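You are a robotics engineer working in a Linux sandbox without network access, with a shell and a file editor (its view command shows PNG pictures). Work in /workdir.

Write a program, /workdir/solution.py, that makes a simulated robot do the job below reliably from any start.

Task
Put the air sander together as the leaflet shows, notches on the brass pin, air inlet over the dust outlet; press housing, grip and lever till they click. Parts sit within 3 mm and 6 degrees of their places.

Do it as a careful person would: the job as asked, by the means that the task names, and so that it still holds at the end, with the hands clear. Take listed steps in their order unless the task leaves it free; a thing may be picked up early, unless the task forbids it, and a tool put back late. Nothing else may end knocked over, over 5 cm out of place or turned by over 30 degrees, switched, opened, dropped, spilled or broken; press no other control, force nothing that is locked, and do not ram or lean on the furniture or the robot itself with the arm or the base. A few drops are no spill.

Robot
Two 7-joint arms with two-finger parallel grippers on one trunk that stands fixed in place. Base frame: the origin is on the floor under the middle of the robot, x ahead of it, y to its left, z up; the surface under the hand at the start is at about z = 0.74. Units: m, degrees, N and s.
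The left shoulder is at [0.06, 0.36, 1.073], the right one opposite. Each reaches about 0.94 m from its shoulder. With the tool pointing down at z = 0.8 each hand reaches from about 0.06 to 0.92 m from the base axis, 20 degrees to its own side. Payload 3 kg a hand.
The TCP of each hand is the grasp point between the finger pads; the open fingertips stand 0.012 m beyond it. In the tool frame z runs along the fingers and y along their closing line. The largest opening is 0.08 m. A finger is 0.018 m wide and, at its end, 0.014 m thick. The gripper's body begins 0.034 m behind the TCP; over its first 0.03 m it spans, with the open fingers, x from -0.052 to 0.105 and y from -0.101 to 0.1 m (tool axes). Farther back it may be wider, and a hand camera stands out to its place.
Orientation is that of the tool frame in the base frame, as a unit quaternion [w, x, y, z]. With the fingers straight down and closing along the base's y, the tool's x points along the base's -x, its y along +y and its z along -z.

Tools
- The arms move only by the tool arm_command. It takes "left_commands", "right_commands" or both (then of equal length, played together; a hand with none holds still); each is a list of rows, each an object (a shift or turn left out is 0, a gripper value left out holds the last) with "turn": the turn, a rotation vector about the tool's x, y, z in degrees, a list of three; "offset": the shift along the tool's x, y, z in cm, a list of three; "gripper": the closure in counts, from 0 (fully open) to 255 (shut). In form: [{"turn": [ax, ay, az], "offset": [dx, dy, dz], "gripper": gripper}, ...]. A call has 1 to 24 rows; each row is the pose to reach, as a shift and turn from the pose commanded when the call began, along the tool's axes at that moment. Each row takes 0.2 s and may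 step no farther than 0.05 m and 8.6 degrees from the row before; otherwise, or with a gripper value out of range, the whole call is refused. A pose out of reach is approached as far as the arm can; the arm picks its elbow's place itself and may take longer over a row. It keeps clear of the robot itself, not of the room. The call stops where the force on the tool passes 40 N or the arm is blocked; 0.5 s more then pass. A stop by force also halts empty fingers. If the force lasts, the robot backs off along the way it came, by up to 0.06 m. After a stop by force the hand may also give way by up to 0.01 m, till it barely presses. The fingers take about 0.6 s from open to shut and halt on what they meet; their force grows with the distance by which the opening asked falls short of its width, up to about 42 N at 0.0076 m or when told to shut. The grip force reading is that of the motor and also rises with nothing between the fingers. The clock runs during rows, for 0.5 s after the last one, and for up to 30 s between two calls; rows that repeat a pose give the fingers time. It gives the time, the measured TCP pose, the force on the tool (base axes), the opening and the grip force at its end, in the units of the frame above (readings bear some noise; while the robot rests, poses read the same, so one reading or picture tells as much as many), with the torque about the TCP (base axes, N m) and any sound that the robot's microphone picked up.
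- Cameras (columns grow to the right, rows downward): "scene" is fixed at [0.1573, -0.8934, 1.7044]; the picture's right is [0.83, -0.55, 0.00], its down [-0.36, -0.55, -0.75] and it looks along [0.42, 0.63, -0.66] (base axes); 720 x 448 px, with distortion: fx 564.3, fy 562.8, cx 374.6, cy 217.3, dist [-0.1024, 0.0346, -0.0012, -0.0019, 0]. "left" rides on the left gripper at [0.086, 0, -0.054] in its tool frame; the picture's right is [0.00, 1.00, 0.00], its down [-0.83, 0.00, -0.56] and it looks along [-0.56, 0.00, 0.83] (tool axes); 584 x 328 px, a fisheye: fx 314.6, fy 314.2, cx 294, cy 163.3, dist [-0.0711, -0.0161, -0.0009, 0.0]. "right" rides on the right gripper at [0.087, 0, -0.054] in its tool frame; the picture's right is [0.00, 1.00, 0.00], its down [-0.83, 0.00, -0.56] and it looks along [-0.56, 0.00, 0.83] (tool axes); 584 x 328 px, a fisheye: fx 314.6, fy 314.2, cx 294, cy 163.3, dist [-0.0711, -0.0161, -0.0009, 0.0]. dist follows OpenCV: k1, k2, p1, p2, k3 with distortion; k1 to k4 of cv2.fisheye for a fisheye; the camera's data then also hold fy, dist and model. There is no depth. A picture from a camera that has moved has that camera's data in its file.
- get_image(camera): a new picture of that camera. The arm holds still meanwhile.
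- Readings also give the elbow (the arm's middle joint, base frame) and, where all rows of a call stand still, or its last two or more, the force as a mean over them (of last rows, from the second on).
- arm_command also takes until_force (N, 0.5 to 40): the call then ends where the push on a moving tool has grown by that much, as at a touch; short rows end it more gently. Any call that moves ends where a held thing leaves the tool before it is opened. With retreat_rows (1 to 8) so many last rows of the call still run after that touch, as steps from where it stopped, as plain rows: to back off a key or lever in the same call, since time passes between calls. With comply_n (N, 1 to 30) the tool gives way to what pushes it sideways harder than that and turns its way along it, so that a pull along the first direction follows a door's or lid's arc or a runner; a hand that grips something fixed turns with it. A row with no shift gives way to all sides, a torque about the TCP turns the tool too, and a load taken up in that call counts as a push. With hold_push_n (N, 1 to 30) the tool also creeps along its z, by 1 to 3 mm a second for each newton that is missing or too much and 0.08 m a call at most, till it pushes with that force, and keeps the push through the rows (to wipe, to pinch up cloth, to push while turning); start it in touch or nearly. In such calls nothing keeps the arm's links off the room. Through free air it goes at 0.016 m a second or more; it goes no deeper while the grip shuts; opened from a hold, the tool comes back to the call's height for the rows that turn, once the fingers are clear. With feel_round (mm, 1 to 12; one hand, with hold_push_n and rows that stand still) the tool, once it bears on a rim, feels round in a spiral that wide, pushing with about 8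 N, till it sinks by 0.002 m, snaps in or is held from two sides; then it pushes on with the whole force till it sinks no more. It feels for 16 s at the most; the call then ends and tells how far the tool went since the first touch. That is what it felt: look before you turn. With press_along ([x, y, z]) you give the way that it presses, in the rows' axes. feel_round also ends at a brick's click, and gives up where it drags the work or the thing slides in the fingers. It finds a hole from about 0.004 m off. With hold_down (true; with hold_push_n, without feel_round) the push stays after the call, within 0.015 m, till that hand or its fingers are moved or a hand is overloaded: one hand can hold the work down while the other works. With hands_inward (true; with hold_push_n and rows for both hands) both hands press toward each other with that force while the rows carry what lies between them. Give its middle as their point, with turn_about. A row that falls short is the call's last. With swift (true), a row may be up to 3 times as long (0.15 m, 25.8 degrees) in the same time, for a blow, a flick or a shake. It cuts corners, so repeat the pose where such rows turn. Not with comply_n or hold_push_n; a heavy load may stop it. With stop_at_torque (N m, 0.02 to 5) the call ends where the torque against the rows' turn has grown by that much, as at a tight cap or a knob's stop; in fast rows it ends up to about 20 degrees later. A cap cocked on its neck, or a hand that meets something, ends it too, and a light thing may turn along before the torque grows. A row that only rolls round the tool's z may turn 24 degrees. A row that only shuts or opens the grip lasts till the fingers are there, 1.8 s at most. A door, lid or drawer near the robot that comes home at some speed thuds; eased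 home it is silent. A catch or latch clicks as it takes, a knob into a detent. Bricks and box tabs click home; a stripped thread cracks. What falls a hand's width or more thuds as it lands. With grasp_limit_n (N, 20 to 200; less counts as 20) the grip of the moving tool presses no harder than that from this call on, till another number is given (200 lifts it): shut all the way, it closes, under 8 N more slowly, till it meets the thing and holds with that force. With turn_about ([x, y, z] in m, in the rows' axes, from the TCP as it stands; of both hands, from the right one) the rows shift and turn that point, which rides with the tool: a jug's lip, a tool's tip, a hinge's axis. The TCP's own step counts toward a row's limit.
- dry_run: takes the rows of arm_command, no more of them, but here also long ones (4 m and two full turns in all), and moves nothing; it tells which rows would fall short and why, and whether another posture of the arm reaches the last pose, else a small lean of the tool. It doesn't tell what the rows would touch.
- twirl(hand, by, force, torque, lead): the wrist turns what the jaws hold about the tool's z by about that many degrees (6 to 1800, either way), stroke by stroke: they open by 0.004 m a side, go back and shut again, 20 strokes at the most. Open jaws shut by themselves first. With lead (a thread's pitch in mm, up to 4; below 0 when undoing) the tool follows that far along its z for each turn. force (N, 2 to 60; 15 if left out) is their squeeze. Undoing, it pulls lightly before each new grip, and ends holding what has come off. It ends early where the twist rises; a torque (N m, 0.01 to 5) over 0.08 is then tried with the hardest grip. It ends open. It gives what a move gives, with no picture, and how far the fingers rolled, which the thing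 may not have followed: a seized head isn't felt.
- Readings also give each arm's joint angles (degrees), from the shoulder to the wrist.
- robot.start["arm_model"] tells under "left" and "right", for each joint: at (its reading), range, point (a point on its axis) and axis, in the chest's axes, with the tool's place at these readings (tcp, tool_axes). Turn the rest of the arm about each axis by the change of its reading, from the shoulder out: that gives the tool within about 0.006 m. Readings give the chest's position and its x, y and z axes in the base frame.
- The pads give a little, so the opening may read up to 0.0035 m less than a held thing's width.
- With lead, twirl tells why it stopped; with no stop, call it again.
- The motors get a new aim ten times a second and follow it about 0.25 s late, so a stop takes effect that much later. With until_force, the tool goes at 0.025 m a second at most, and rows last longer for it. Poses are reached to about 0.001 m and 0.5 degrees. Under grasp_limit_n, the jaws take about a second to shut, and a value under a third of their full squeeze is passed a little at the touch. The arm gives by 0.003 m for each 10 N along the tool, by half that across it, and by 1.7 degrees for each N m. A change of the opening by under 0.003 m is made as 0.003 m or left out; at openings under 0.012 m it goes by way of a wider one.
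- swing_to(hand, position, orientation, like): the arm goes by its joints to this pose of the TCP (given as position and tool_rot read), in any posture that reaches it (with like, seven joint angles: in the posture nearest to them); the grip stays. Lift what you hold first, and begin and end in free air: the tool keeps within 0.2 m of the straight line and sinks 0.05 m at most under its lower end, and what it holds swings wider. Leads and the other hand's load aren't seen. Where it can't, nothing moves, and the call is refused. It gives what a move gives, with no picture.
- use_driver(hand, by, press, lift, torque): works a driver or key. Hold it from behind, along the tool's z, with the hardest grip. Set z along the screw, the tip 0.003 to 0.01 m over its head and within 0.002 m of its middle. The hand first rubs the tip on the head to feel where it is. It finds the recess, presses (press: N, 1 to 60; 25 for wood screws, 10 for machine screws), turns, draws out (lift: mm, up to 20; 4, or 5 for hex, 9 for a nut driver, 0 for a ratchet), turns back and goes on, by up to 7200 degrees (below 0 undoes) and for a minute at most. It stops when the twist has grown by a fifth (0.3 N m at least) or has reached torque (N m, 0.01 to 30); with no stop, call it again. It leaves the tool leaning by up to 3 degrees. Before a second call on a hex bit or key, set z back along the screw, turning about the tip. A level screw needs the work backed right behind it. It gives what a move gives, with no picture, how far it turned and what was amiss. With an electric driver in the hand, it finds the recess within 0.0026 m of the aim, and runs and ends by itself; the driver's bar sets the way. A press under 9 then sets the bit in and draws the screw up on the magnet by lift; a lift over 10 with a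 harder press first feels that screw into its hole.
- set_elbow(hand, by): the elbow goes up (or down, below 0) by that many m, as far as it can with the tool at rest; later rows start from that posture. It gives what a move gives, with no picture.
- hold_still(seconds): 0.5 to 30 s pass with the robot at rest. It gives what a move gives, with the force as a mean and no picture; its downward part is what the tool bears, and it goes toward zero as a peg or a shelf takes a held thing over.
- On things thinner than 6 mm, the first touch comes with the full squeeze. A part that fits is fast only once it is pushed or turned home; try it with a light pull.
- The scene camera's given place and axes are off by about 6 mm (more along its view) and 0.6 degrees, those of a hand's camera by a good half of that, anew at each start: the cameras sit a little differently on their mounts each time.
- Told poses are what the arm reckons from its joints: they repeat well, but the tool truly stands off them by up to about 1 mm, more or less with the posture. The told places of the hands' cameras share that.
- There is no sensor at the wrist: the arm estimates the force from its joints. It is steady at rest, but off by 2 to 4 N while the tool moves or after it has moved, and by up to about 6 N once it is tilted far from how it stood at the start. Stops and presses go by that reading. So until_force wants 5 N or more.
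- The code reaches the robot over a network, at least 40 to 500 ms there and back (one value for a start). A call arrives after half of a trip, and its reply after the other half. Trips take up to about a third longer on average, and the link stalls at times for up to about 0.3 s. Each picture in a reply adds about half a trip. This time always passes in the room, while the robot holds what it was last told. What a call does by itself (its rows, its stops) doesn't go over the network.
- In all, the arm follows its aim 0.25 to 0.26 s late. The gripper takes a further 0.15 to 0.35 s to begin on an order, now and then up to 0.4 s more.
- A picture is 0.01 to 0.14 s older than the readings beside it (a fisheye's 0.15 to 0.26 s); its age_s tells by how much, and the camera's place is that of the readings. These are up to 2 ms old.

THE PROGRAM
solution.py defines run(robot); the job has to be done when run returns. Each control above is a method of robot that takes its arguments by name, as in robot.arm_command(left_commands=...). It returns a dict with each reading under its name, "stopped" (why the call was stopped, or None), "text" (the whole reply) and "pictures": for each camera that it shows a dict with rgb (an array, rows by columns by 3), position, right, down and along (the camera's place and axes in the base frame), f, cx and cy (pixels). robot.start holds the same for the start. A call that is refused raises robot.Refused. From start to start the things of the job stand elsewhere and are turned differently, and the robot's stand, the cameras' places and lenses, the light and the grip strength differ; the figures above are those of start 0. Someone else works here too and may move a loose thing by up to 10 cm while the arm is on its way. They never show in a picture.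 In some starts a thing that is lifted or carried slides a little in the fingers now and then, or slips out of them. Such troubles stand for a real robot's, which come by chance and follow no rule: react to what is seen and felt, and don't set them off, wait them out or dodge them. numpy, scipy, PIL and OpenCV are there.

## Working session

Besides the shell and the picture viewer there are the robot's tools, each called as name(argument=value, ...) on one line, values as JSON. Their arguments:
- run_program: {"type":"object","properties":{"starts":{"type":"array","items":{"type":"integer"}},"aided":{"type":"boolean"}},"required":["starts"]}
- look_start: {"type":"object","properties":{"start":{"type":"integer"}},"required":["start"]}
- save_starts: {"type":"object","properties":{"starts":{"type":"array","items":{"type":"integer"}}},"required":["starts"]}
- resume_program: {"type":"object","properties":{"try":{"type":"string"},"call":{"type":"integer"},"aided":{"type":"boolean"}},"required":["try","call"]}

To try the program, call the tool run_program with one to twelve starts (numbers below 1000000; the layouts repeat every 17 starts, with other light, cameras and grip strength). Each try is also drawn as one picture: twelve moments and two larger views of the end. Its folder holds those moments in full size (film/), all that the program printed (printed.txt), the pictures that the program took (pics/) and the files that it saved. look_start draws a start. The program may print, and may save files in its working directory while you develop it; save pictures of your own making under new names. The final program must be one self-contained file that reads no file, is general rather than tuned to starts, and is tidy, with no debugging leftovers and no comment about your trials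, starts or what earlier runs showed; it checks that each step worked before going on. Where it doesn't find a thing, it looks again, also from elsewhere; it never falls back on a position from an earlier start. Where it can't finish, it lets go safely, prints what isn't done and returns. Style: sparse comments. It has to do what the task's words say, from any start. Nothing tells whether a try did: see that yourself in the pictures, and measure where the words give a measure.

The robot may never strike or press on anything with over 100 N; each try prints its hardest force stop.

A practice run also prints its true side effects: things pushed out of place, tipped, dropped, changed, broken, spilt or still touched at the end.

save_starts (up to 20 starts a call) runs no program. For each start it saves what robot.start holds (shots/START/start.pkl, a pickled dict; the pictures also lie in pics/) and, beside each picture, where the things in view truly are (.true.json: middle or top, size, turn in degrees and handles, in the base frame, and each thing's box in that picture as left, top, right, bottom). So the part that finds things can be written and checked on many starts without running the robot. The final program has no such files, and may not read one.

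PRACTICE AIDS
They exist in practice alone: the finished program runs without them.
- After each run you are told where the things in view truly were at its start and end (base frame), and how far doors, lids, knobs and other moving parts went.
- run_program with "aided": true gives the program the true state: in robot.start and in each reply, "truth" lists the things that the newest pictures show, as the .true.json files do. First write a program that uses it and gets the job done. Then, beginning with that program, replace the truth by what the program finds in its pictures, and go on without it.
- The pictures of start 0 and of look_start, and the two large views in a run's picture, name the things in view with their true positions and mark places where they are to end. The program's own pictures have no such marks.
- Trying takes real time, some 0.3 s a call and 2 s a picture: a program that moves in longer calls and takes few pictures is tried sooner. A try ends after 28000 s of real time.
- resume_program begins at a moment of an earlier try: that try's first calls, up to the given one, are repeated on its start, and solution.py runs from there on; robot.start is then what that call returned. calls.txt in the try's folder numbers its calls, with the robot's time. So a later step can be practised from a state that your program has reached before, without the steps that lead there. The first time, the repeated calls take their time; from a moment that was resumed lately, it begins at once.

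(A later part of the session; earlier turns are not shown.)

View /workdir/dev/a.png

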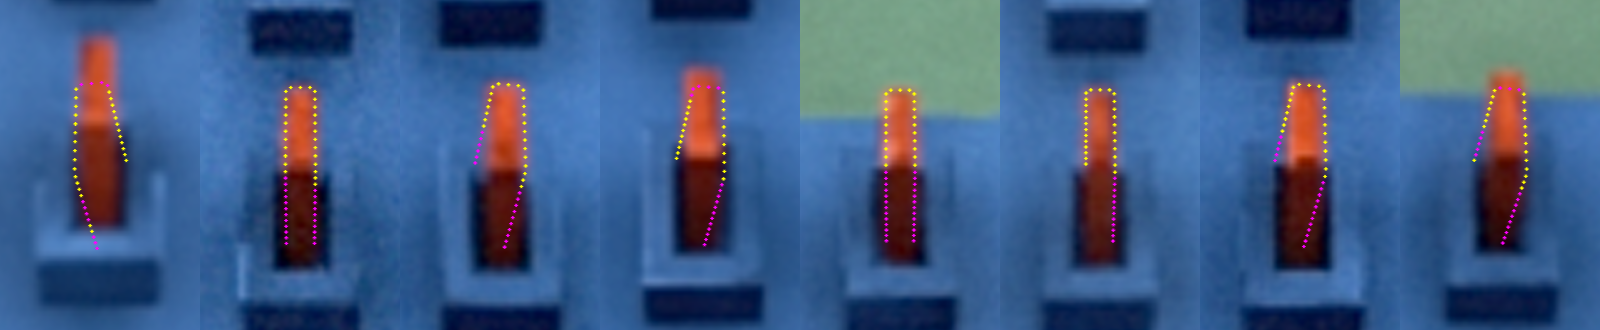

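```bash
cd /workdir/dev; ls -la; wc -l m*.py tail_dev.py; cat build.sh exp.sh; nproc; free -g
```

```text
total 14024
drwxr-xr-x 2 agent agent    4096 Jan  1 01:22 .
drwxr-xr-x 7 agent agent    4096 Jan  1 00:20 ..
-rw-r--r-- 1 agent agent  540402 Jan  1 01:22 a.png
-rw-r--r-- 1 agent agent 2370450 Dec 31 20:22 b.png
-rw-r--r-- 1 agent agent    1177 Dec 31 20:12 b1.py
-rw-r--r-- 1 agent agent    2143 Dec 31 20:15 b2.py
-rwxr-xr-x 1 agent agent     303 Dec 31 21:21 build.sh
-rw-r--r-- 1 agent agent 1919553 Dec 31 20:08 c.png
-rw-r--r-- 1 agent agent     304 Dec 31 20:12 calL.npy
-rw-r--r-- 1 agent agent     240 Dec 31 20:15 cal_005_start0_left.npy
-rw-r--r-- 1 agent agent     240 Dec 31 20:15 cal_005_start0_right.npy
-rw-r--r-- 1 agent agent     240 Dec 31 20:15 cal_005_start3_left.npy
-rw-r--r-- 1 agent agent     240 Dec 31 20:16 cal_005_start3_right.npy
-rw-r--r-- 1 agent agent     240 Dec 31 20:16 cal_005_start9_left.npy
-rw-r--r-- 1 agent agent     240 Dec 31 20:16 cal_005_start9_right.npy
-rw-r--r-- 1 agent agent     798 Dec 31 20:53 calls.py
-rw-r--r-- 1 agent agent    1802 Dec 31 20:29 col.py
-rw-r--r-- 1 agent agent    1532 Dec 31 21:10 col2.py
-rw-r--r-- 1 agent agent 1718865 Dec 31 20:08 d.png
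-rw-r--r-- 1 agent agent    1493 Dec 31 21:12 d1.py
-rw-r--r-- 1 agent agent    4181 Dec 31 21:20 dv.py
-rw-r--r-- 1 agent agent     667 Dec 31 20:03 ex1.py
-rw-r--r-- 1 agent agent    1163 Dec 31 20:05 ex2.py
-rw-r--r-- 1 agent agent    1159 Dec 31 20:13 ex3.py
-rw-r--r-- 1 agent agent    1669 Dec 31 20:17 ex4.py
-rw-r--r-- 1 agent agent    1985 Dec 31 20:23 ex5.py
-rw-r--r-- 1 agent agent    7991 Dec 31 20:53 ex6.py
-rw-r--r-- 1 agent agent     397 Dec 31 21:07 ex7.py
-rw-r--r-- 1 agent agent     612 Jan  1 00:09 ex8.py
-rwxr-xr-x 1 agent agent     146 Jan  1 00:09 exp.sh
-rw-r--r-- 1 agent agent    1579 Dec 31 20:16 g1.py
-rw-r--r-- 1 agent agent     758 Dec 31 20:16 g2.py
-rw-r--r-- 1 agent agent     802 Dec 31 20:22 g3.py
-rw-r--r-- 1 agent agent    1940 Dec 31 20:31 g4.py
-rw-r--r-- 1 agent agent    1218 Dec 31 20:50 g5.py
-rw-r--r-- 1 agent agent    1961 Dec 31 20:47 g6.py
-rw-r--r-- 1 agent agent    1105 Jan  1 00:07 h1.py
-rw-r--r-- 1 agent agent    1197 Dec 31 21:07 lay.py
-rw-r--r-- 1 agent agent    2006 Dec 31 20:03 lib0.py
-rw-r--r-- 1 agent agent    3805 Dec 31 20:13 lib1.py
-rw-r--r-- 1 agent agent 1816536 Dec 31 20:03 m0.png
-rw-r--r-- 1 agent agent 1904324 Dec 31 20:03 m12.png
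-rw-r--r-- 1 agent agent    2615 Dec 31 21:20 m1_geom.py
-rw-r--r-- 1 agent agent   12198 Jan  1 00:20 m2_view.py
-rw-r--r-- 1 agent agent    4779 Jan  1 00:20 m3_parts.py
-rw-r--r-- 1 agent agent 1875258 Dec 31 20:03 m4.png
-rw-r--r-- 1 agent agent   11027 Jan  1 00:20 m4_find.py
-rw-r--r-- 1 agent agent    7459 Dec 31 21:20 m5_arm.py
-rw-r--r-- 1 agent agent    4721 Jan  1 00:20 m6_plan.py
-rw-r--r-- 1 agent agent   22786 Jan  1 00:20 m7_job.py
-rw-r--r-- 1 agent agent 1930130 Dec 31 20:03 m8.png
-rw-r--r-- 1 agent agent      40 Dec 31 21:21 m8_run.py
-rw-r--r-- 1 agent agent     656 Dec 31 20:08 mont.py
-rw-r--r-- 1 agent agent     837 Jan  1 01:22 moves.py
-rw-r--r-- 1 agent agent    1229 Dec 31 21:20 p1.py
-rw-r--r-- 1 agent agent    1428 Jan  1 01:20 pics.py
-rw-r--r-- 1 agent agent    1329 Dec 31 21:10 sv.py
-rw-r--r-- 1 agent agent     765 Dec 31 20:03 tab.py
-rw-r--r-- 1 agent agent    4184 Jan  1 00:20 tail_dev.py
-rw-r--r-- 1 agent agent    2644 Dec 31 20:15 v0.py
  103 m1_geom.py
  260 m2_view.py
  134 m3_parts.py
  206 m4_find.py
  155 m5_arm.py
   91 m6_plan.py
  466 m7_job.py
    4 m8_run.py
   13 mont.py
   14 moves.py
   85 tail_dev.py
 1531 total
#!/bin/bash
cd /workdir/dev
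cat m1_geom.py m2_view.py m3_parts.py m4_find.py m5_arm.py m6_plan.py m7_job.py m8_run.py > /workdir/solution.py
[ "$1" = final ] || cat tail_dev.py >> /workdir/solution.py
python3 -m py_compile /workdir/solution.py && wc -l /workdir/solution.py; rm -rf /workdir/__pycache__
#!/bin/bash
cd /workdir/dev
cat m1_geom.py m2_view.py m3_parts.py m4_find.py m5_arm.py m6_plan.py m7_job.py $1 tail_dev.py > /workdir/solution.py
2
               total        used        free      shared  buff/cache   available
Mem:               3           0           3           0           0           3
Swap:              0           0           0
```

```bash
cd /workdir/dev; cat m1_geom.py m2_view.py
```

```text
"""Assembles the air sander in the leaflet's order, guided by the two hand cameras."""
import itertools
import math
import re
from collections import namedtuple

import cv2
import numpy as np
from scipy import ndimage
from scipy.spatial.transform import Rotation

MM = 0.001
HANDS = ('left', 'right')
UP = np.array([0.0, 0.0, 1.0])


class Trouble(Exception):
    """A step did not work as planned."""


# ---------------------------------------------------------------- poses (4 x 4 matrices)

def wrap(angle, period=360.0):
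    return (angle + period / 2) % period - period / 2


def frame(rotation, position=(0, 0, 0)):
    pose = np.eye(4)
    pose[:3, :3] = rotation
    pose[:3, 3] = position
    return pose


def shift(x=0.0, y=0.0, z=0.0):
    return frame(np.eye(3), (x, y, z))


def turn(yaw=0.0, pitch=0.0, roll=0.0):
    return frame(Rotation.from_euler('ZYX', [yaw, pitch, roll], degrees=True).as_matrix())


def nudge(six):
    return frame(Rotation.from_rotvec(six[3:6]).as_matrix(), six[:3])


def inverse(pose):
    return frame(pose[:3, :3].T, -pose[:3, :3].T @ pose[:3, 3])


def carry(pose, points):
    return np.asarray(points) @ pose[:3, :3].T + pose[:3, 3]


def place_of(pose):
    return pose[:3, 3].copy()


def heading(pose):
    return math.degrees(math.atan2(pose[1, 0] - pose[0, 1], pose[0, 0] + pose[1, 1]))


def lean(pose):
    return math.degrees(math.acos(np.clip(pose[2, 2], -1, 1)))


def angle_between(a, b):
    return math.degrees(Rotation.from_matrix(a[:3, :3].T @ b[:3, :3]).magnitude())


def apart(a, b):
    return float(np.linalg.norm(a[:2, 3] - b[:2, 3]))


def unit(vectors):
    return vectors / (np.linalg.norm(vectors, axis=-1, keepdims=True) + 1e-12)


# A hand's frame is its tool frame flipped by DOWN: z points up the fingers, x away from the camera.
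DOWN = frame(np.diag([-1.0, 1.0, -1.0]))


def ring(radius, z, count=48, x=0.0):
    """A level circle given in mm, as points in m."""
    a = np.arange(count) * 2 * np.pi / count
    return np.stack([x + radius * np.cos(a), radius * np.sin(a), np.full(count, z)], 1) * MM


def lathe(*profile):
    return np.vstack([ring(radius, z) for radius, z in profile])


def block(xs, ys, zs):
    return np.array([[x, y, z] for x in xs for y in ys for z in zs]) * MM


def pipe(radius, start, end, count=24):
    start, end = np.array(start, float), np.array(end, float)
    axis = unit(end - start)
    u = unit(np.cross([0, 1, 0], axis))
    a = np.arange(count)[:, None] * 2 * np.pi / count
    rim = radius * (np.cos(a) * u + np.sin(a) * np.cross(axis, u))
    return np.vstack([start + rim, end + rim]) * MM


# ---------------------------------------------------------------- pictures

MOUNT = DOWN @ shift(0.0865, 0, -0.054) @ turn(90, 0, -34.2)
MAT = np.array([98.0, 142.0, 114.0])


def finger_solids(opening):
    """Convex pieces of both fingers in the hand's frame."""
    solids = []
    for side in (-1, 1):
        inner = opening / 2 / MM
        tip = block((-9, 9), side * (inner + np.array([0, 16])), (8, -12))
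        root = block((-11, 11), side * (inner + np.array([14, 36])), (34,))
        solids += [tip, np.vstack([tip[0::2], root])]
    return solids


class View:
    """A hand camera's picture, colour-balanced on the bench mat."""

    def __init__(self, picture, tcp, opening, mounting):
        self.lens = picture
        self.mounting = mounting
        self.opening = opening
        axes = np.stack([picture['right'], picture['down'], picture['along']], 1)
        self.hand = frame(Rotation.from_matrix(axes).as_matrix() @ MOUNT[:3, :3].T, tcp)
        image = np.asarray(picture['rgb'], np.float32)
        r, g, b = cv2.blur(image, (5, 5))[::4, ::4].reshape(-1, 3).T
        mat = (g > 1.2 * r) & (g < 2.1 * r) & (g > 1.02 * b) & (g > 45)
        if mat.sum() > 200:
            image = image * (MAT / [np.median(c[mat]) for c in (r, g, b)]).astype(np.float32)
        self.image = image
        self.clear = self.unhidden([carry(self.hand, s) for s in finger_solids(opening)])

    @property
    def camera(self):
        return self.hand @ MOUNT @ nudge(self.mounting)

    def pixels(self, rays):
        lens = self.lens
        radius = np.hypot(rays[..., 0], rays[..., 1]) + 1e-12
        angle = np.minimum(np.arctan2(radius, rays[..., 2]), 1.35)
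        bent = angle * np.polyval([*lens['dist'][3::-1], 1.0], angle ** 2) / radius
        return np.stack([lens['f'] * bent * rays[..., 0] + lens['cx'],
                         lens['fy'] * bent * rays[..., 1] + lens['cy']], -1)

    def project(self, points):
        return self.pixels(carry(inverse(self.camera), points))

    def unhidden(self, solids, within=None):
        """Mask of the pixels that none of these convex solids covers."""
        height, width = self.image.shape[:2]
        if within is None:
            rows, columns = np.mgrid[:height, :width]
            lit = np.hypot(columns - self.lens['cx'], rows - self.lens['cy']) < 0.92 * self.lens['f']
            within = np.pad(lit[3:-3, 3:-3], 3)
        covered = np.zeros((height, width), np.uint8)
        for solid in solids:
            hull = cv2.convexHull(np.round(self.project(solid)).astype(np.int32))
            cv2.fillConvexPoly(covered, hull, 1)
        return within & (cv2.dilate(covered, np.ones((5, 5), np.uint8)) == 0)


def sample(image, pixels, how=cv2.INTER_LINEAR):
    grid = pixels.reshape(-1, pixels.shape[-2], 2).astype(np.float32)
    values = cv2.remap(image, grid[..., 0], grid[..., 1], how)
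    return values.reshape(pixels.shape[:-1] + image.shape[2:])


def in_mask(mask, pixels):
    return sample(mask.astype(np.uint8), pixels, cv2.INTER_NEAREST) > 0


# ---------------------------------------------------------------- model edges
# An edge sample is a row: point, tangent, outward direction, and a cue. The cue weighs
# red, green and blue so that it drops from the inside of the edge to the outside;
# its last entry is 1 where only the hue counts.

GREY = (1.0, -2.0, 1.0, 1)
RED = (0.5, -0.3, -0.2, 1)
YELLOW = (0.5, 0.0, -0.5, 1)
TEAL = (-0.7, -0.2, 0.9, 1)
BRIGHT = (0.3, 0.4, 0.3, 0)
DARK = (-0.3, -0.4, -0.3, 0)
CREAM = (0.6, 0.2, 0.0, 0)
NOT_YELLOW = (-0.6, -0.4, 0.0, 0)
STEEL = (1.2, -0.9, 0.8, 0)
PALE = (0.0, 0.5, 0.4, 0)


def cue_value(colours, cues):
    level = 100 / (colours.mean(-1) + 25)
    return (colours * cues[..., :3]).sum(-1) * np.where(cues[..., 3] > 0, level, 1)


def edge_rows(points, tangents, outward, cue):
    return np.hstack([points, *(np.broadcast_to(a, (len(points), np.shape(a)[-1])) for a in (tangents, outward, cue))])


def circle_edge(radius, z, cue, x=0.0, inward=False, count=72):
    outward = ring(1 / MM, 0, count)
    return edge_rows(ring(radius, z, count, x), np.cross(UP, outward), -outward if inward else outward, cue)


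def line_edge(start, end, outward, cue, count):
    start, end = np.array(start) * MM, np.array(end) * MM
    points = start + (np.arange(count)[:, None] + 0.5) / count * (end - start)
    return edge_rows(points, unit(end - start), np.array(outward, float), cue)


def moved(pose, edges):
    rotation = pose[:3, :3].T
    return np.hstack([carry(pose, edges[:, :3]), edges[:, 3:6] @ rotation, edges[:, 6:9] @ rotation, edges[:, 9:]])


def outline(solids, eye, cue, spacing=1.5):
    """The silhouette of a union of convex solids, seen from the eye."""
    ahead = unit(np.vstack(solids).mean(0) - eye)
    across = unit(np.cross(ahead, [0.3, 0.5, 0.1]))
    axes = np.stack([across, np.cross(ahead, across)], 1)

    def flat(points):
        return (points - eye) @ axes / ((points - eye) @ ahead)[:, None]

    hulls = []
    for solid in solids:
        corners = solid[cv2.convexHull((flat(solid) * 1000).astype(np.float32), returnPoints=False)[:, 0]]
        side = unit(np.roll(flat(corners), -1, 0) - flat(corners))
        hulls.append((corners, flat(corners), np.stack([side[:, 1], -side[:, 0]], 1)))
    rows = []
    for index, (corners, _, normals) in enumerate(hulls):
        sides = np.roll(corners, -1, 0) - corners
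        counts = np.maximum(1, np.round(np.linalg.norm(sides, axis=1) / (spacing * MM))).astype(int)
        which = np.repeat(np.arange(len(corners)), counts)
        along = np.concatenate([(np.arange(n) + 0.5) / n for n in counts])
        points = corners[which] + along[:, None] * sides[which]
        keep = np.ones(len(points), bool)
        for other, (_, flat_corners, other_normals) in enumerate(hulls):
            if other != index:
                beyond = flat(points) + 0.008 * normals[which]
                keep &= ((beyond[:, None] - flat_corners) * other_normals).sum(2).max(1) > 0
        rows.append(edge_rows(points, unit(sides[which]), normals[which] @ axes.T, cue)[keep])
    return np.vstack(rows)


# ---------------------------------------------------------------- fitting a model to pictures

def lay_over(view, shape, pose, clear):
    """The model's visible edge samples with their pixels and pixel normals."""
    to_camera = inverse(view.camera) @ pose
    edges = shape(place_of(inverse(to_camera)))
    seen = moved(to_camera, edges)
    pixels = view.pixels(seen[:, :3])
    tangents = unit(view.pixels(seen[:, :3] + 1e-4 * seen[:, 3:6]) - pixels)
    normals = np.stack([tangents[:, 1], -tangents[:, 0]], 1)
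    normals *= np.sign(((view.pixels(seen[:, :3] + 1e-4 * seen[:, 6:9]) - pixels) * normals).sum(1))[:, None]
    keep = in_mask(clear, pixels) if len(pixels) else np.zeros(0, bool)
    return edges[keep], pixels[keep], normals[keep]


def trace(view, edges, pixels, normals, reach):
    """Finds each sample's edge along its normal; gives the found pixels and their weights."""
    steps = np.arange(-reach - 4, reach + 4.1, 0.5)
    line = pixels[:, None] + steps[:, None] * normals[:, None]
    tangents = normals[:, None, ::-1] * [1, -1]
    colours = sum(sample(view.image, line + k * tangents, cv2.INTER_CUBIC) for k in (-1.2, 0, 1.2)) / 3
    colours = np.maximum(colours, 0)

    def drop(values):
        return -2 * ndimage.gaussian_filter1d(values, 1.7, axis=1, order=1)

    rows = np.arange(len(pixels))
    cued = drop(cue_value(colours, edges[:, None, 9:]))
    best = 8 + (cued * (1 - 0.4 * (steps / reach) ** 2))[:, 8:-8].argmax(1)
    weights = np.clip((cued[rows, best] - 1.5) / 6, 0, 1)
    # The edge itself lies where the two sides' colours mix fastest.
    smooth = ndimage.uniform_filter1d(colours, 3, axis=1)
    mixing = drop((colours * unit(smooth[rows, best - 5] - smooth[rows, best + 5])[:, None]).sum(2))
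    for _ in range(3):
        here = mixing[rows, best]
        best = best + (mixing[rows, best + 1] > here) - (mixing[rows, best - 1] > here)
    before, peak, after = (mixing[rows, best + k] for k in (-1, 0, 1))
    offset = steps[best] + 0.25 * np.clip((before - after) / np.minimum(before - 2 * peak + after, -1e-6), -2, 2)
    return pixels + offset[:, None] * normals, weights


def solve(misses, start, sigma, weights, scale, rounds=4):
    """Robust Gauss-Newton on pixel misses, with a Gaussian pull of each parameter toward zero."""
    x = np.array(start, float)
    free = np.flatnonzero(sigma)
    pull = 1.0 / np.asarray(sigma, float)[free] ** 2
    for _ in range(rounds):
        miss = misses(x)
        slopes = np.stack([(misses(x + 1e-5 * np.eye(len(x))[k]) - miss) / 1e-5 for k in free], 1)
        weight = 0.25 * weights / (1 + (miss / scale) ** 2)
        normal = slopes.T @ (slopes * weight[:, None]) + np.diag(pull)
        x[free] -= np.linalg.solve(normal, slopes.T @ (weight * miss) + pull * x[free])
    return x


def fit(shape, pose, views, sigma, reaches=(8, 5, 3, 2, 2), hidden=(), held=False):
    """Refines a pose (in the hand's frame if held); gives it and the share of its edges that are seen.

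    sigma: how far it may be off along (mm) and about (degrees) its own axes; 0 fixes a value.
    """
    sigma = np.concatenate([np.array(sigma[:3]) * MM, np.radians(sigma[3:])])
    masks = [view.unhidden(hidden, view.clear) if len(hidden) else view.clear for view in views]
    anchors = [view.hand if held else np.eye(4) for view in views]
    x = np.zeros(6)
    for reach in reaches:
        marks = []
        for view, mask, anchor in zip(views, masks, anchors):
            edges, pixels, normals = lay_over(view, shape, anchor @ pose @ nudge(x), mask)
            if len(edges):
                marks.append((view, inverse(view.camera) @ anchor @ pose, edges[:, :3], normals,
                              *trace(view, edges, pixels, normals, reach)))
        if sum(len(mark[2]) for mark in marks) < 12:
            return pose, 0.0

        def misses(x):
            return np.concatenate([((view.pixels(carry(to_camera @ nudge(x), points)) - found) * normals).sum(1)
                                   for view, to_camera, points, normals, found, _ in marks])

        weights = np.concatenate([mark[5] for mark in marks])
        x = solve(misses, x, sigma, weights, max(0.5, reach / 4))
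    return pose @ nudge(x), float(np.mean((weights > 0.25) & (np.abs(misses(x)) < 1.2)))


def learn_edges(view, shape, held):
    """A held part's edges in the hand's frame, each set to where it shows in this view."""
    pose = view.hand @ held
    edges, pixels, normals = lay_over(view, shape, pose, view.clear)
    found, weights = trace(view, edges, pixels, normals, 2)
    off = ((found - pixels) * normals).sum(1)
    rate = ((view.project(carry(pose, edges[:, :3] + MM * edges[:, 6:9])) - pixels) * normals).sum(1)
    edges[:, :3] += (off / np.maximum(rate, 0.3) * MM)[:, None] * edges[:, 6:9]
    return moved(held, edges[(weights > 0.4) & (np.abs(off) < 2) & (rate > 0.3)])


def contrast(view, shape, pose, shifts=((0, 0, 0),), hidden=()):
    """How well the model's edges show when the pose is shifted by each of these (base axes)."""
    mask = view.unhidden(hidden, view.clear) if len(hidden) else view.clear
    edges, _, normals = lay_over(view, shape, pose, mask)
    if len(edges) < 3:
        return np.zeros(len(shifts))
    pixels = view.project(carry(pose, edges[:, :3]) + np.asarray(shifts, float)[:, None])
    inside, outside = (cue_value(sample(view.image, pixels + k * normals), edges[:, 9:]) for k in (-1.5, 1.5))
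    return np.tanh((inside - outside) / 25).mean(1)


def sweep(view, shape, pose, span, yaws=(0,), step=1.0, hidden=()):
    """The best of all poses within span mm of this one, turned by any of these yaws."""
    steps = np.arange(-span, span + step / 2, step) * MM
    shifts = np.array([[x, y, 0] for x in steps for y in steps])
    turned = [frame((turn(yaw) @ pose)[:3, :3], place_of(pose)) for yaw in yaws]
    scores = np.array([contrast(view, shape, candidate, shifts, hidden) for candidate in turned])
    which, where = np.unravel_index(scores.argmax(), scores.shape)
    return shift(*shifts[where]) @ turned[which]
```

```bash
cd /workdir/dev; cat m3_parts.py
```

```text
# ---------------------------------------------------------------- the parts
# Sizes are in mm. A part's frame has its origin on its axis at its underside; x points
# away from the notch, along the dust outlet or air inlet, and to the lever's plug end.

HEIGHTS = {'base': 40, 'plate': 10, 'rotor': 25.5, 'cylinder': 26, 'vane': 25, 'bearing': 9, 'housing': 65,
           'grip': 18, 'lever': 22.2}
PIN_TOP = 85.5
SHAFT_TOP = 97.0
SLOT_YAWS = (0, 72, -72, 144, -144)

OUTLET = pipe(10.3, (40, 0, 27.6), (85.9, 0, 27.6))
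PIN = lathe((1.6, 42), (1.6, PIN_TOP - 3), (0.4, PIN_TOP)) - (22 * MM, 0, 0)
SHAFT = lathe((4.2, 40), (4.2, SHAFT_TOP))
NIPPLE = pipe(6, (60, 0, 39), (86, 0, 39))


def lever_slab(z, inset=0.0):
    ends = ((-62 + inset, 12.9 - inset), (7.8 - inset, 10.2 - inset))
    return np.array([[x, side * half, z] for x, half in ends for side in (-1, 1)]) * MM


SOLIDS = {
    'base': [lathe((62.5, 0), (55, 13), (45, 28), (33, 40)), OUTLET, SHAFT, PIN],
    'plate': [lathe((24, 0), (24, 10))],
    'rotor': [lathe((17, 0), (17, 25.5))],
    'cylinder': [lathe((24, 0), (24, 26))],
    'vane': [block((-4.9, 4.9), (-1.4, 1.4), (0, 25))],
    'bearing': [lathe((12, 0), (12, 9))],
    'housing': [lathe((28.5, 0), (28.5, 53)), lathe((25.7, 50), (25.7, 61), (23.2, 65)),
                block((25, 62.3), (-13.1, 13.1), (28.6, 48)), block((38.2, 60.4), (-12, 12), (45, 68)), NIPPLE],
    'grip': [lathe((29.5, 1), (29.5, 12), (28.5, 14.4), (25, 18))],
    'lever': [np.vstack([lever_slab(13.8), lever_slab(19.3), lever_slab(22.2, 2.7)]),
              block((-7.1, 7.1), (-8, 8), (0, 16))],
}


def near_side(edges, eye, slack=0.2):
    towards = eye - edges[:, :3]
    return edges[(towards * edges[:, 6:9]).sum(1) > -slack * towards[:, 2]]


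def outlet_edges(eye):
    outlet = outline([OUTLET], eye, DARK)
    return outlet[outlet[:, 0] > 68 * MM]


def pointer_edges(eye):
    return np.vstack([outlet_edges(eye), outline([PIN], eye, YELLOW, spacing=3)])


def base_edges(eye):
    skirt = np.vstack([circle_edge(62.5, 1.8, YELLOW, count=120), circle_edge(54.85, 12.3, NOT_YELLOW, count=120)])
    return np.vstack([near_side(skirt[skirt[:, 6] < 0.85], eye), outlet_edges(eye)])


def bare_base_edges(eye):
    return np.vstack([base_edges(eye), circle_edge(23.55, 40, BRIGHT)])


def notch_edges(z):
    return np.vstack([line_edge((-23.3, side * 2.4, z), (-20.2, side * 2.4, z), (0, -side, 0), STEEL, 4)
                      for side in (-1, 1)] + [line_edge((-19.7, -1.6, z), (-19.7, 1.6, z), (-1, 0, 0), STEEL, 3)])


def rim_edges(z):
    rim = circle_edge(23.9, z, GREY)
    return rim[rim[:, 6] > -0.985]


def plate_edges(eye):
    return np.vstack([rim_edges(9.3), notch_edges(10), circle_edge(11.4, 10, DARK, count=24)])


def cylinder_edges(eye):
    return np.vstack([rim_edges(25.5), notch_edges(26), circle_edge(19.6, 25.5, STEEL, x=1.9, inward=True)])


def slot_edges(z=25.5):
    sides = np.vstack([line_edge((7.8, side * 1.75, z), (16, side * 1.75, z), (0, -side, 0), CREAM, 7)
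                       for side in (-1, 1)])
    return np.vstack([moved(turn(yaw), sides) for yaw in SLOT_YAWS])


def rotor_edges(eye):
    rim = circle_edge(17, 25.5, CREAM, count=60)
    return np.vstack([rim[np.abs(wrap(np.arange(60) * 6.0, 72)) > 10], slot_edges()])


def bearing_edges(eye):
    return np.vstack([circle_edge(10.2, 9, RED, count=36), circle_edge(6.75, 9, RED, inward=True, count=24)])


def vane_edges(eye):
    return outline(SOLIDS['vane'], eye, RED, spacing=1.0)


def standing_vane_edges(eye):
    edges = vane_edges(eye)
    return edges[edges[:, 2] > 12 * MM]


def socket_edges():
    corners = [(41.8, -8.4), (56.8, -8.4), (56.8, 8.4), (41.8, 8.4)]
    inward = [(0, 1, 0), (-1, 0, 0), (0, -1, 0), (1, 0, 0)]
    return np.vstack([line_edge((*corners[k], 68), (*corners[k - 3], 68), inward[k], PALE, 10)[1:-1]
                      for k in range(4)])


def housing_edges(eye):
    edges = outline(SOLIDS['housing'], eye, TEAL)
    return np.vstack([edges[edges[:, 0] < 62.5 * MM], socket_edges()])


def grip_edges(eye):
    return outline(SOLIDS['grip'], eye, DARK)


def lever_edges(eye):
    return outline(SOLIDS['lever'], eye, RED)


def held_edges(kind, eye):
    """The edges that show while a part hangs in the fingers."""
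    edges = EDGES[kind](eye)
    if kind in ('plate', 'rotor', 'cylinder', 'bearing'):
        sides = outline(SOLIDS[kind], eye, CREAM if kind == 'rotor' else DARK)
        edges = np.vstack([edges, sides[sides[:, 2] < (HEIGHTS[kind] - 2) * MM]])
    return edges


EDGES = {'base': base_edges, 'plate': plate_edges, 'rotor': rotor_edges, 'cylinder': cylinder_edges,
         'vane': vane_edges, 'bearing': bearing_edges, 'housing': housing_edges, 'grip': grip_edges,
         'lever': lever_edges}
```

```bash
cd /workdir/dev; cat m4_find.py
```

```text
# ---------------------------------------------------------------- finding things on the bench

TABLE = 0.74
CELL = 2 * MM
COUNTS = {'base': 1, 'plate': 2, 'rotor': 1, 'cylinder': 1, 'vane': 5, 'bearing': 1, 'housing': 1, 'grip': 1, 'lever': 1}
RESTING = {'vane': shift(z=6.3 * MM), 'lever': shift(z=2.2 * MM) @ turn(0, -14)}

# Colour, inner and outer radius, height, and the least share of that ring that shows the colour.
TEMPLATES = {
    'base': [('yellow', 55, 63, 7, 0.25), ('black', 36, 50, 25, 0.5), ('mat', 68, 78, 0, 0.3)],
    'plate': [('grey', 12, 22, 9, 0.7), ('mat', 31, 37, 7, 0.45)],
    'rotor': [('cream', 6, 16, 25, 0.4), ('mat', 24, 30, 25, 0.4)],
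    'cylinder': [('shade', 0, 17, 25, 0.5), ('rim', 20, 24, 25, 0.2), ('mat', 31, 37, 25, 0.4)],
    'vane': [('red', 0, 4, 25, 0.25), ('blue', 9, 18, 15, 0.3)],
    'bearing': [('red', 6, 11, 9, 0.25), ('mat', 18, 25, 7, 0.55)],
    'housing': [('teal', 0, 23, 65, 0.75), ('teal', 0, 28, 50, 0.7), ('teal', 0, 27, 7, 0.6), ('mat', 36, 44, 25, 0.25)],
    'grip': [('black', 0, 28, 15, 0.75), ('mat', 36, 42, 9, 0.45)],
    'lever': [('red', 0, 11, 15, 0.7), ('mat', 42, 50, 9, 0.4)],
}


def colour_classes(image):
    soft = cv2.GaussianBlur(image, (0, 0), 0.7) + 8
    red, blue = np.log(soft[..., 0] / soft[..., 1]), np.log(soft[..., 2] / soft[..., 1])
    light = soft.mean(2) - 8
    return {
        'mat': (np.abs(red + 0.37) < 0.16) & (np.abs(blue + 0.23) < 0.13) & (light > 52),
        'yellow': (blue < -0.6) & (np.abs(red - 0.2) < 0.35) & (light > 42),
        'black': (light < 45) & (red > -0.2) & (blue > -0.15),
        'shade': (light < 48) & (red < -0.2) & (blue < -0.03),
        'grey': (np.abs(red) < 0.18) & (np.abs(blue) < 0.14) & (light > 45),
        'rim': (np.abs(red) < 0.26) & (np.abs(blue) < 0.16) & (light > 28),
        'cream': (np.abs(red - 0.04) < 0.17) & (blue < -0.04) & (blue > -0.35) & (light > 130),
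        'white': (np.abs(red) < 0.2) & (np.abs(blue) < 0.18) & (light > 115),
        'red': (red > 0.45) & (light > 25),
        'teal': (red < -0.66) & (np.abs(blue - 0.04) < 0.2),
        'blue': (red < -0.2) & (blue > 0.28),
    }


class Plan:
    """A view's colours seen straight from above, on level planes."""

    def __init__(self, view, xs, ys, hidden=()):
        self.view = view
        self.grid = np.stack(np.meshgrid(xs, ys, indexing='ij'), -1)
        self.classes = dict(colour_classes(view.image), clear=view.unhidden(hidden, view.clear))
        self.planes = {}

    def layer(self, name, z):
        if z not in self.planes:
            self.planes[z] = self.view.project(np.dstack([self.grid, np.full(self.grid.shape[:2], TABLE + z * MM)]))
        return in_mask(self.classes[name] & self.classes['clear'], self.planes[z])

    def share(self, name, inner, outer, z):
        steps = np.arange(-(outer // 2), outer // 2 + 1) * CELL / MM
        radius = np.hypot(steps[:, None], steps)
        kernel = ((radius >= inner) & (radius <= outer)).astype(np.float32)
        hits, seen = (cv2.filter2D(self.layer(n, z).astype(np.float32), -1, kernel / kernel.sum(),
                                   borderType=cv2.BORDER_CONSTANT) for n in (name, 'clear'))
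        return hits / np.maximum(seen, 0.7)

    def peaks(self, template):
        shares = [self.share(*row[:4]) for row in template]
        score = np.mean(shares, 0) * np.all([s >= row[4] for s, row in zip(shares, template)], 0)
        found = []
        while score.max() > 0 and len(found) < 8:
            at = np.unravel_index(score.argmax(), score.shape)
            found.append(self.grid[at])
            score[np.linalg.norm(self.grid - self.grid[at], axis=2) < 28 * MM] = 0
        return found

    def blob(self, name, z, near):
        """Middle and heading of the patch of this colour that is nearest to a point."""
        labels, _ = ndimage.label(ndimage.binary_closing(self.layer(name, z), iterations=2))
        distance = np.where(labels > 0, np.linalg.norm(self.grid - near, axis=2), np.inf)
        points = self.grid[labels == labels.flat[distance.argmin()]]
        middle, (length, width), yaw = cv2.minAreaRect((points / MM).astype(np.float32))
        return np.array(middle) * MM, yaw + 90 * (width > length)


def on_table(kind, xy, yaw=0.0):
    return shift(*xy, TABLE) @ turn(yaw) @ RESTING.get(kind, np.eye(4))


def table_edges(kind):
    return standing_vane_edges if kind == 'vane' else EDGES[kind]


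def find_notch(view, pose, top, hidden=()):
    """Turns a plate's or the cylinder's pose to its notch; also tells how plainly the notch shows."""
    pixels = view.project(carry(pose, np.stack([ring(radius, top, 180) for radius in (21, 22, 23)])))
    seen = in_mask(view.unhidden(hidden, view.clear), pixels).all(0)
    steel = np.log(np.maximum(sample(view.image, pixels) @ STEEL[:3], 0).mean(0) + 15)
    inside = ndimage.uniform_filter1d(steel, 5, mode='wrap')
    dip = np.minimum(np.roll(inside, 7), np.roll(inside, -7)) - inside
    dip[~ndimage.minimum_filter1d(seen, 15, mode='wrap')] = 0
    best = dip.argmax()
    rival = dip[np.abs(wrap(2.0 * (np.arange(180) - best))) > 20].max()
    return pose @ turn(2 * best + 180), float(dip[best] - max(rival, 0))


def settle(kind, pose, view, span=4.0, any_yaw=False, hidden=()):
    """Fits a part that rests on the bench; gives its pose and the share of its edges that are seen."""
    shape = table_edges(kind)
    yaws = (0,)
    if any_yaw and kind in ('base', 'housing', 'rotor'):
        yaws = range(0, 72, 6) if kind == 'rotor' else range(0, 360, 8)
    guesses = [on_table(kind, pose[:2, 3], heading(pose)) @ turn(0, 0, roll) for roll in (0, 10, -10)] if kind == 'vane' else [pose]
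    guesses = [sweep(view, shape, guess, span, yaws, max(1.0, span / 4), hidden) for guess in guesses]
    pose = max(guesses, key=lambda guess: contrast(view, shape, guess, hidden=hidden)[0])
    sigma = {'lever': (4, 4, 0.3, 0, 0.5, 6), 'vane': (3, 3, 0, 4, 0, 1), 'grip': (4, 4, 0, 0, 0, 0),
             'bearing': (4, 4, 0, 0, 0, 0)}.get(kind, (4, 4, 0, 0, 0, 6))
    pose, share = fit(shape, pose, [view], sigma, (4, 3, 2), hidden)
    if any_yaw and kind in ('plate', 'cylinder'):
        pose, _ = find_notch(view, pose, HEIGHTS[kind], hidden)
        pose, share = fit(shape, pose, [view], sigma, (3, 2), hidden)
    return (on_table(kind, pose[:2, 3], heading(pose)) if kind == 'vane' else pose), share


def detect(view, kinds=tuple(COUNTS), hidden=()):
    """All parts in a view that rest the right way up, as (kind, pose, trust)."""
    eye = place_of(view.camera)
    middle = eye[:2] + 0.6 * (eye[2] - TABLE) * view.hand[:2, 0]
    span = np.arange(-1, 1, CELL / (0.1 + eye[2] - TABLE)) * (0.1 + eye[2] - TABLE)
    plan = Plan(view, middle[0] + span, middle[1] + span, hidden)
    found = []
    for kind in kinds:
        for xy in plan.peaks(TEMPLATES[kind]):
            guesses = [on_table(kind, xy)]
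            if kind == 'vane':
                guesses = [on_table(kind, xy, plan.blob('blue', 7, xy)[1])]
            elif kind == 'lever':
                xy, yaw = plan.blob('red', 9, xy)
                guesses = [on_table(kind, xy, yaw + flip) @ shift(29 * MM, 0, -7 * MM) for flip in (0, 180)]
                guesses = [on_table(kind, guess[:2, 3], heading(guess)) for guess in guesses]
            fits = [settle(kind, guess, view, 8 if kind == 'lever' else 4, True, hidden) for guess in guesses]
            pose, share = max(fits, key=lambda entry: entry[1] + contrast(view, table_edges(kind), entry[0])[0])
            if share > 0.55:
                found.append((kind, pose, share * min(1.0, 0.3 / np.linalg.norm(place_of(pose) - eye)) ** 2))
    return found


def merge(sightings):
    """One entry for each thing that was seen, the most trusted first."""
    things = []
    for kind, pose, trust in sorted(sightings, key=lambda entry: -entry[2]):
        same = [thing for thing in things if thing[0] == kind and apart(thing[1], pose) < 22 * MM]
        if same:
            same[0][2] += trust
        else:
            things.append([kind, pose, trust])
    kept = []
    for kind, pose, trust in sorted(things, key=lambda entry: -entry[2]):
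        if all(apart(pose, other) > 22 * MM for _, other, _ in kept):
            kept.append((kind, pose, trust))
    return kept


def solids_of(kind, pose):
    return [carry(pose, solid) for solid in SOLIDS[kind]]


def furniture(views, hidden):
    """Points on top of whatever else stands on the bench, and spots of open mat."""
    step = 4 * MM
    plans = [Plan(view, np.arange(0.2, 1.2, step), np.arange(-0.7, 0.7, step), hidden) for view in views]
    mat, blue, white, seen = (np.any([plan.layer(name, 0) for plan in plans], 0)
                              for name in ('mat', 'blue', 'white', 'clear'))
    taken = ndimage.binary_opening(seen & ~mat & (np.cumsum(mat, 0) > 5), iterations=2)
    stand = taken & ndimage.binary_closing(blue, iterations=3)
    labels, _ = ndimage.label(ndimage.binary_opening(taken & ~stand, iterations=2))
    tall = (labels > 0) & (np.bincount(labels.ravel())[labels] * step ** 2 > 0.006)
    rows = np.arange(len(tall))[:, None]
    front = np.maximum.accumulate(np.where(tall, 0, rows), 0)
    columns = np.arange(tall.shape[1])
    # The leaflet leans back from its white lower edge; other tall things count as upright.
    paper = ndimage.maximum_filter(white, (5, 9))[np.minimum(front + 2, len(tall) - 1), columns]
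    height = np.where(tall, np.where(paper, np.minimum(1.9 * step * (rows - front), 0.27), 0.2), 0.016)
    keep = taken & (columns % 2 == 0) & ((rows - front < 40) & ((rows - front < 20) | (rows % 2 == 0)))
    open_mat = ndimage.binary_erosion(ndimage.binary_fill_holes(mat) & ~taken, np.ones((3, 3)), iterations=15)
    return np.dstack([plans[0].grid, TABLE + height])[keep], plans[0].grid[::6, ::6][open_mat[::6, ::6]]


def calibrate_camera(views, poses, base):
    """Sets the mounting that these views share so that they all show one base; gives it and the worst view's share."""
    mounting = views[0].mounting
    sigma = [4 * MM] * 3 + [math.radians(0.5)] * 3 + [10 * MM, 10 * MM, 4 * MM, 0, 0, 0.1]
    x = np.concatenate([mounting, np.zeros(6)])
    for scales in ((20, 3, 0.5), (0.5,), (0.5,)):
        marks = []
        for view, pose in zip(views, poses):
            edges, pixels, normals = lay_over(view, bare_base_edges, pose, view.clear)
            marks.append((view, edges[:, :3], normals, *trace(view, edges, pixels, normals, 3)))

        def misses(x, join=np.concatenate):
            mounting[:] = x[:6]
            return join([((view.project(carry(base @ nudge(x[6:]), points)) - found) * normals).sum(1)
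                         for view, points, normals, found, _ in marks])

        for scale in scales:
            x = solve(misses, x, sigma, np.concatenate([mark[4] for mark in marks]), scale)
        share = min(np.mean(np.abs(miss) < 1.5) for miss in misses(x, list))
        poses = [base @ nudge(x[6:])] * len(views)
    return poses[0], float(share)
```

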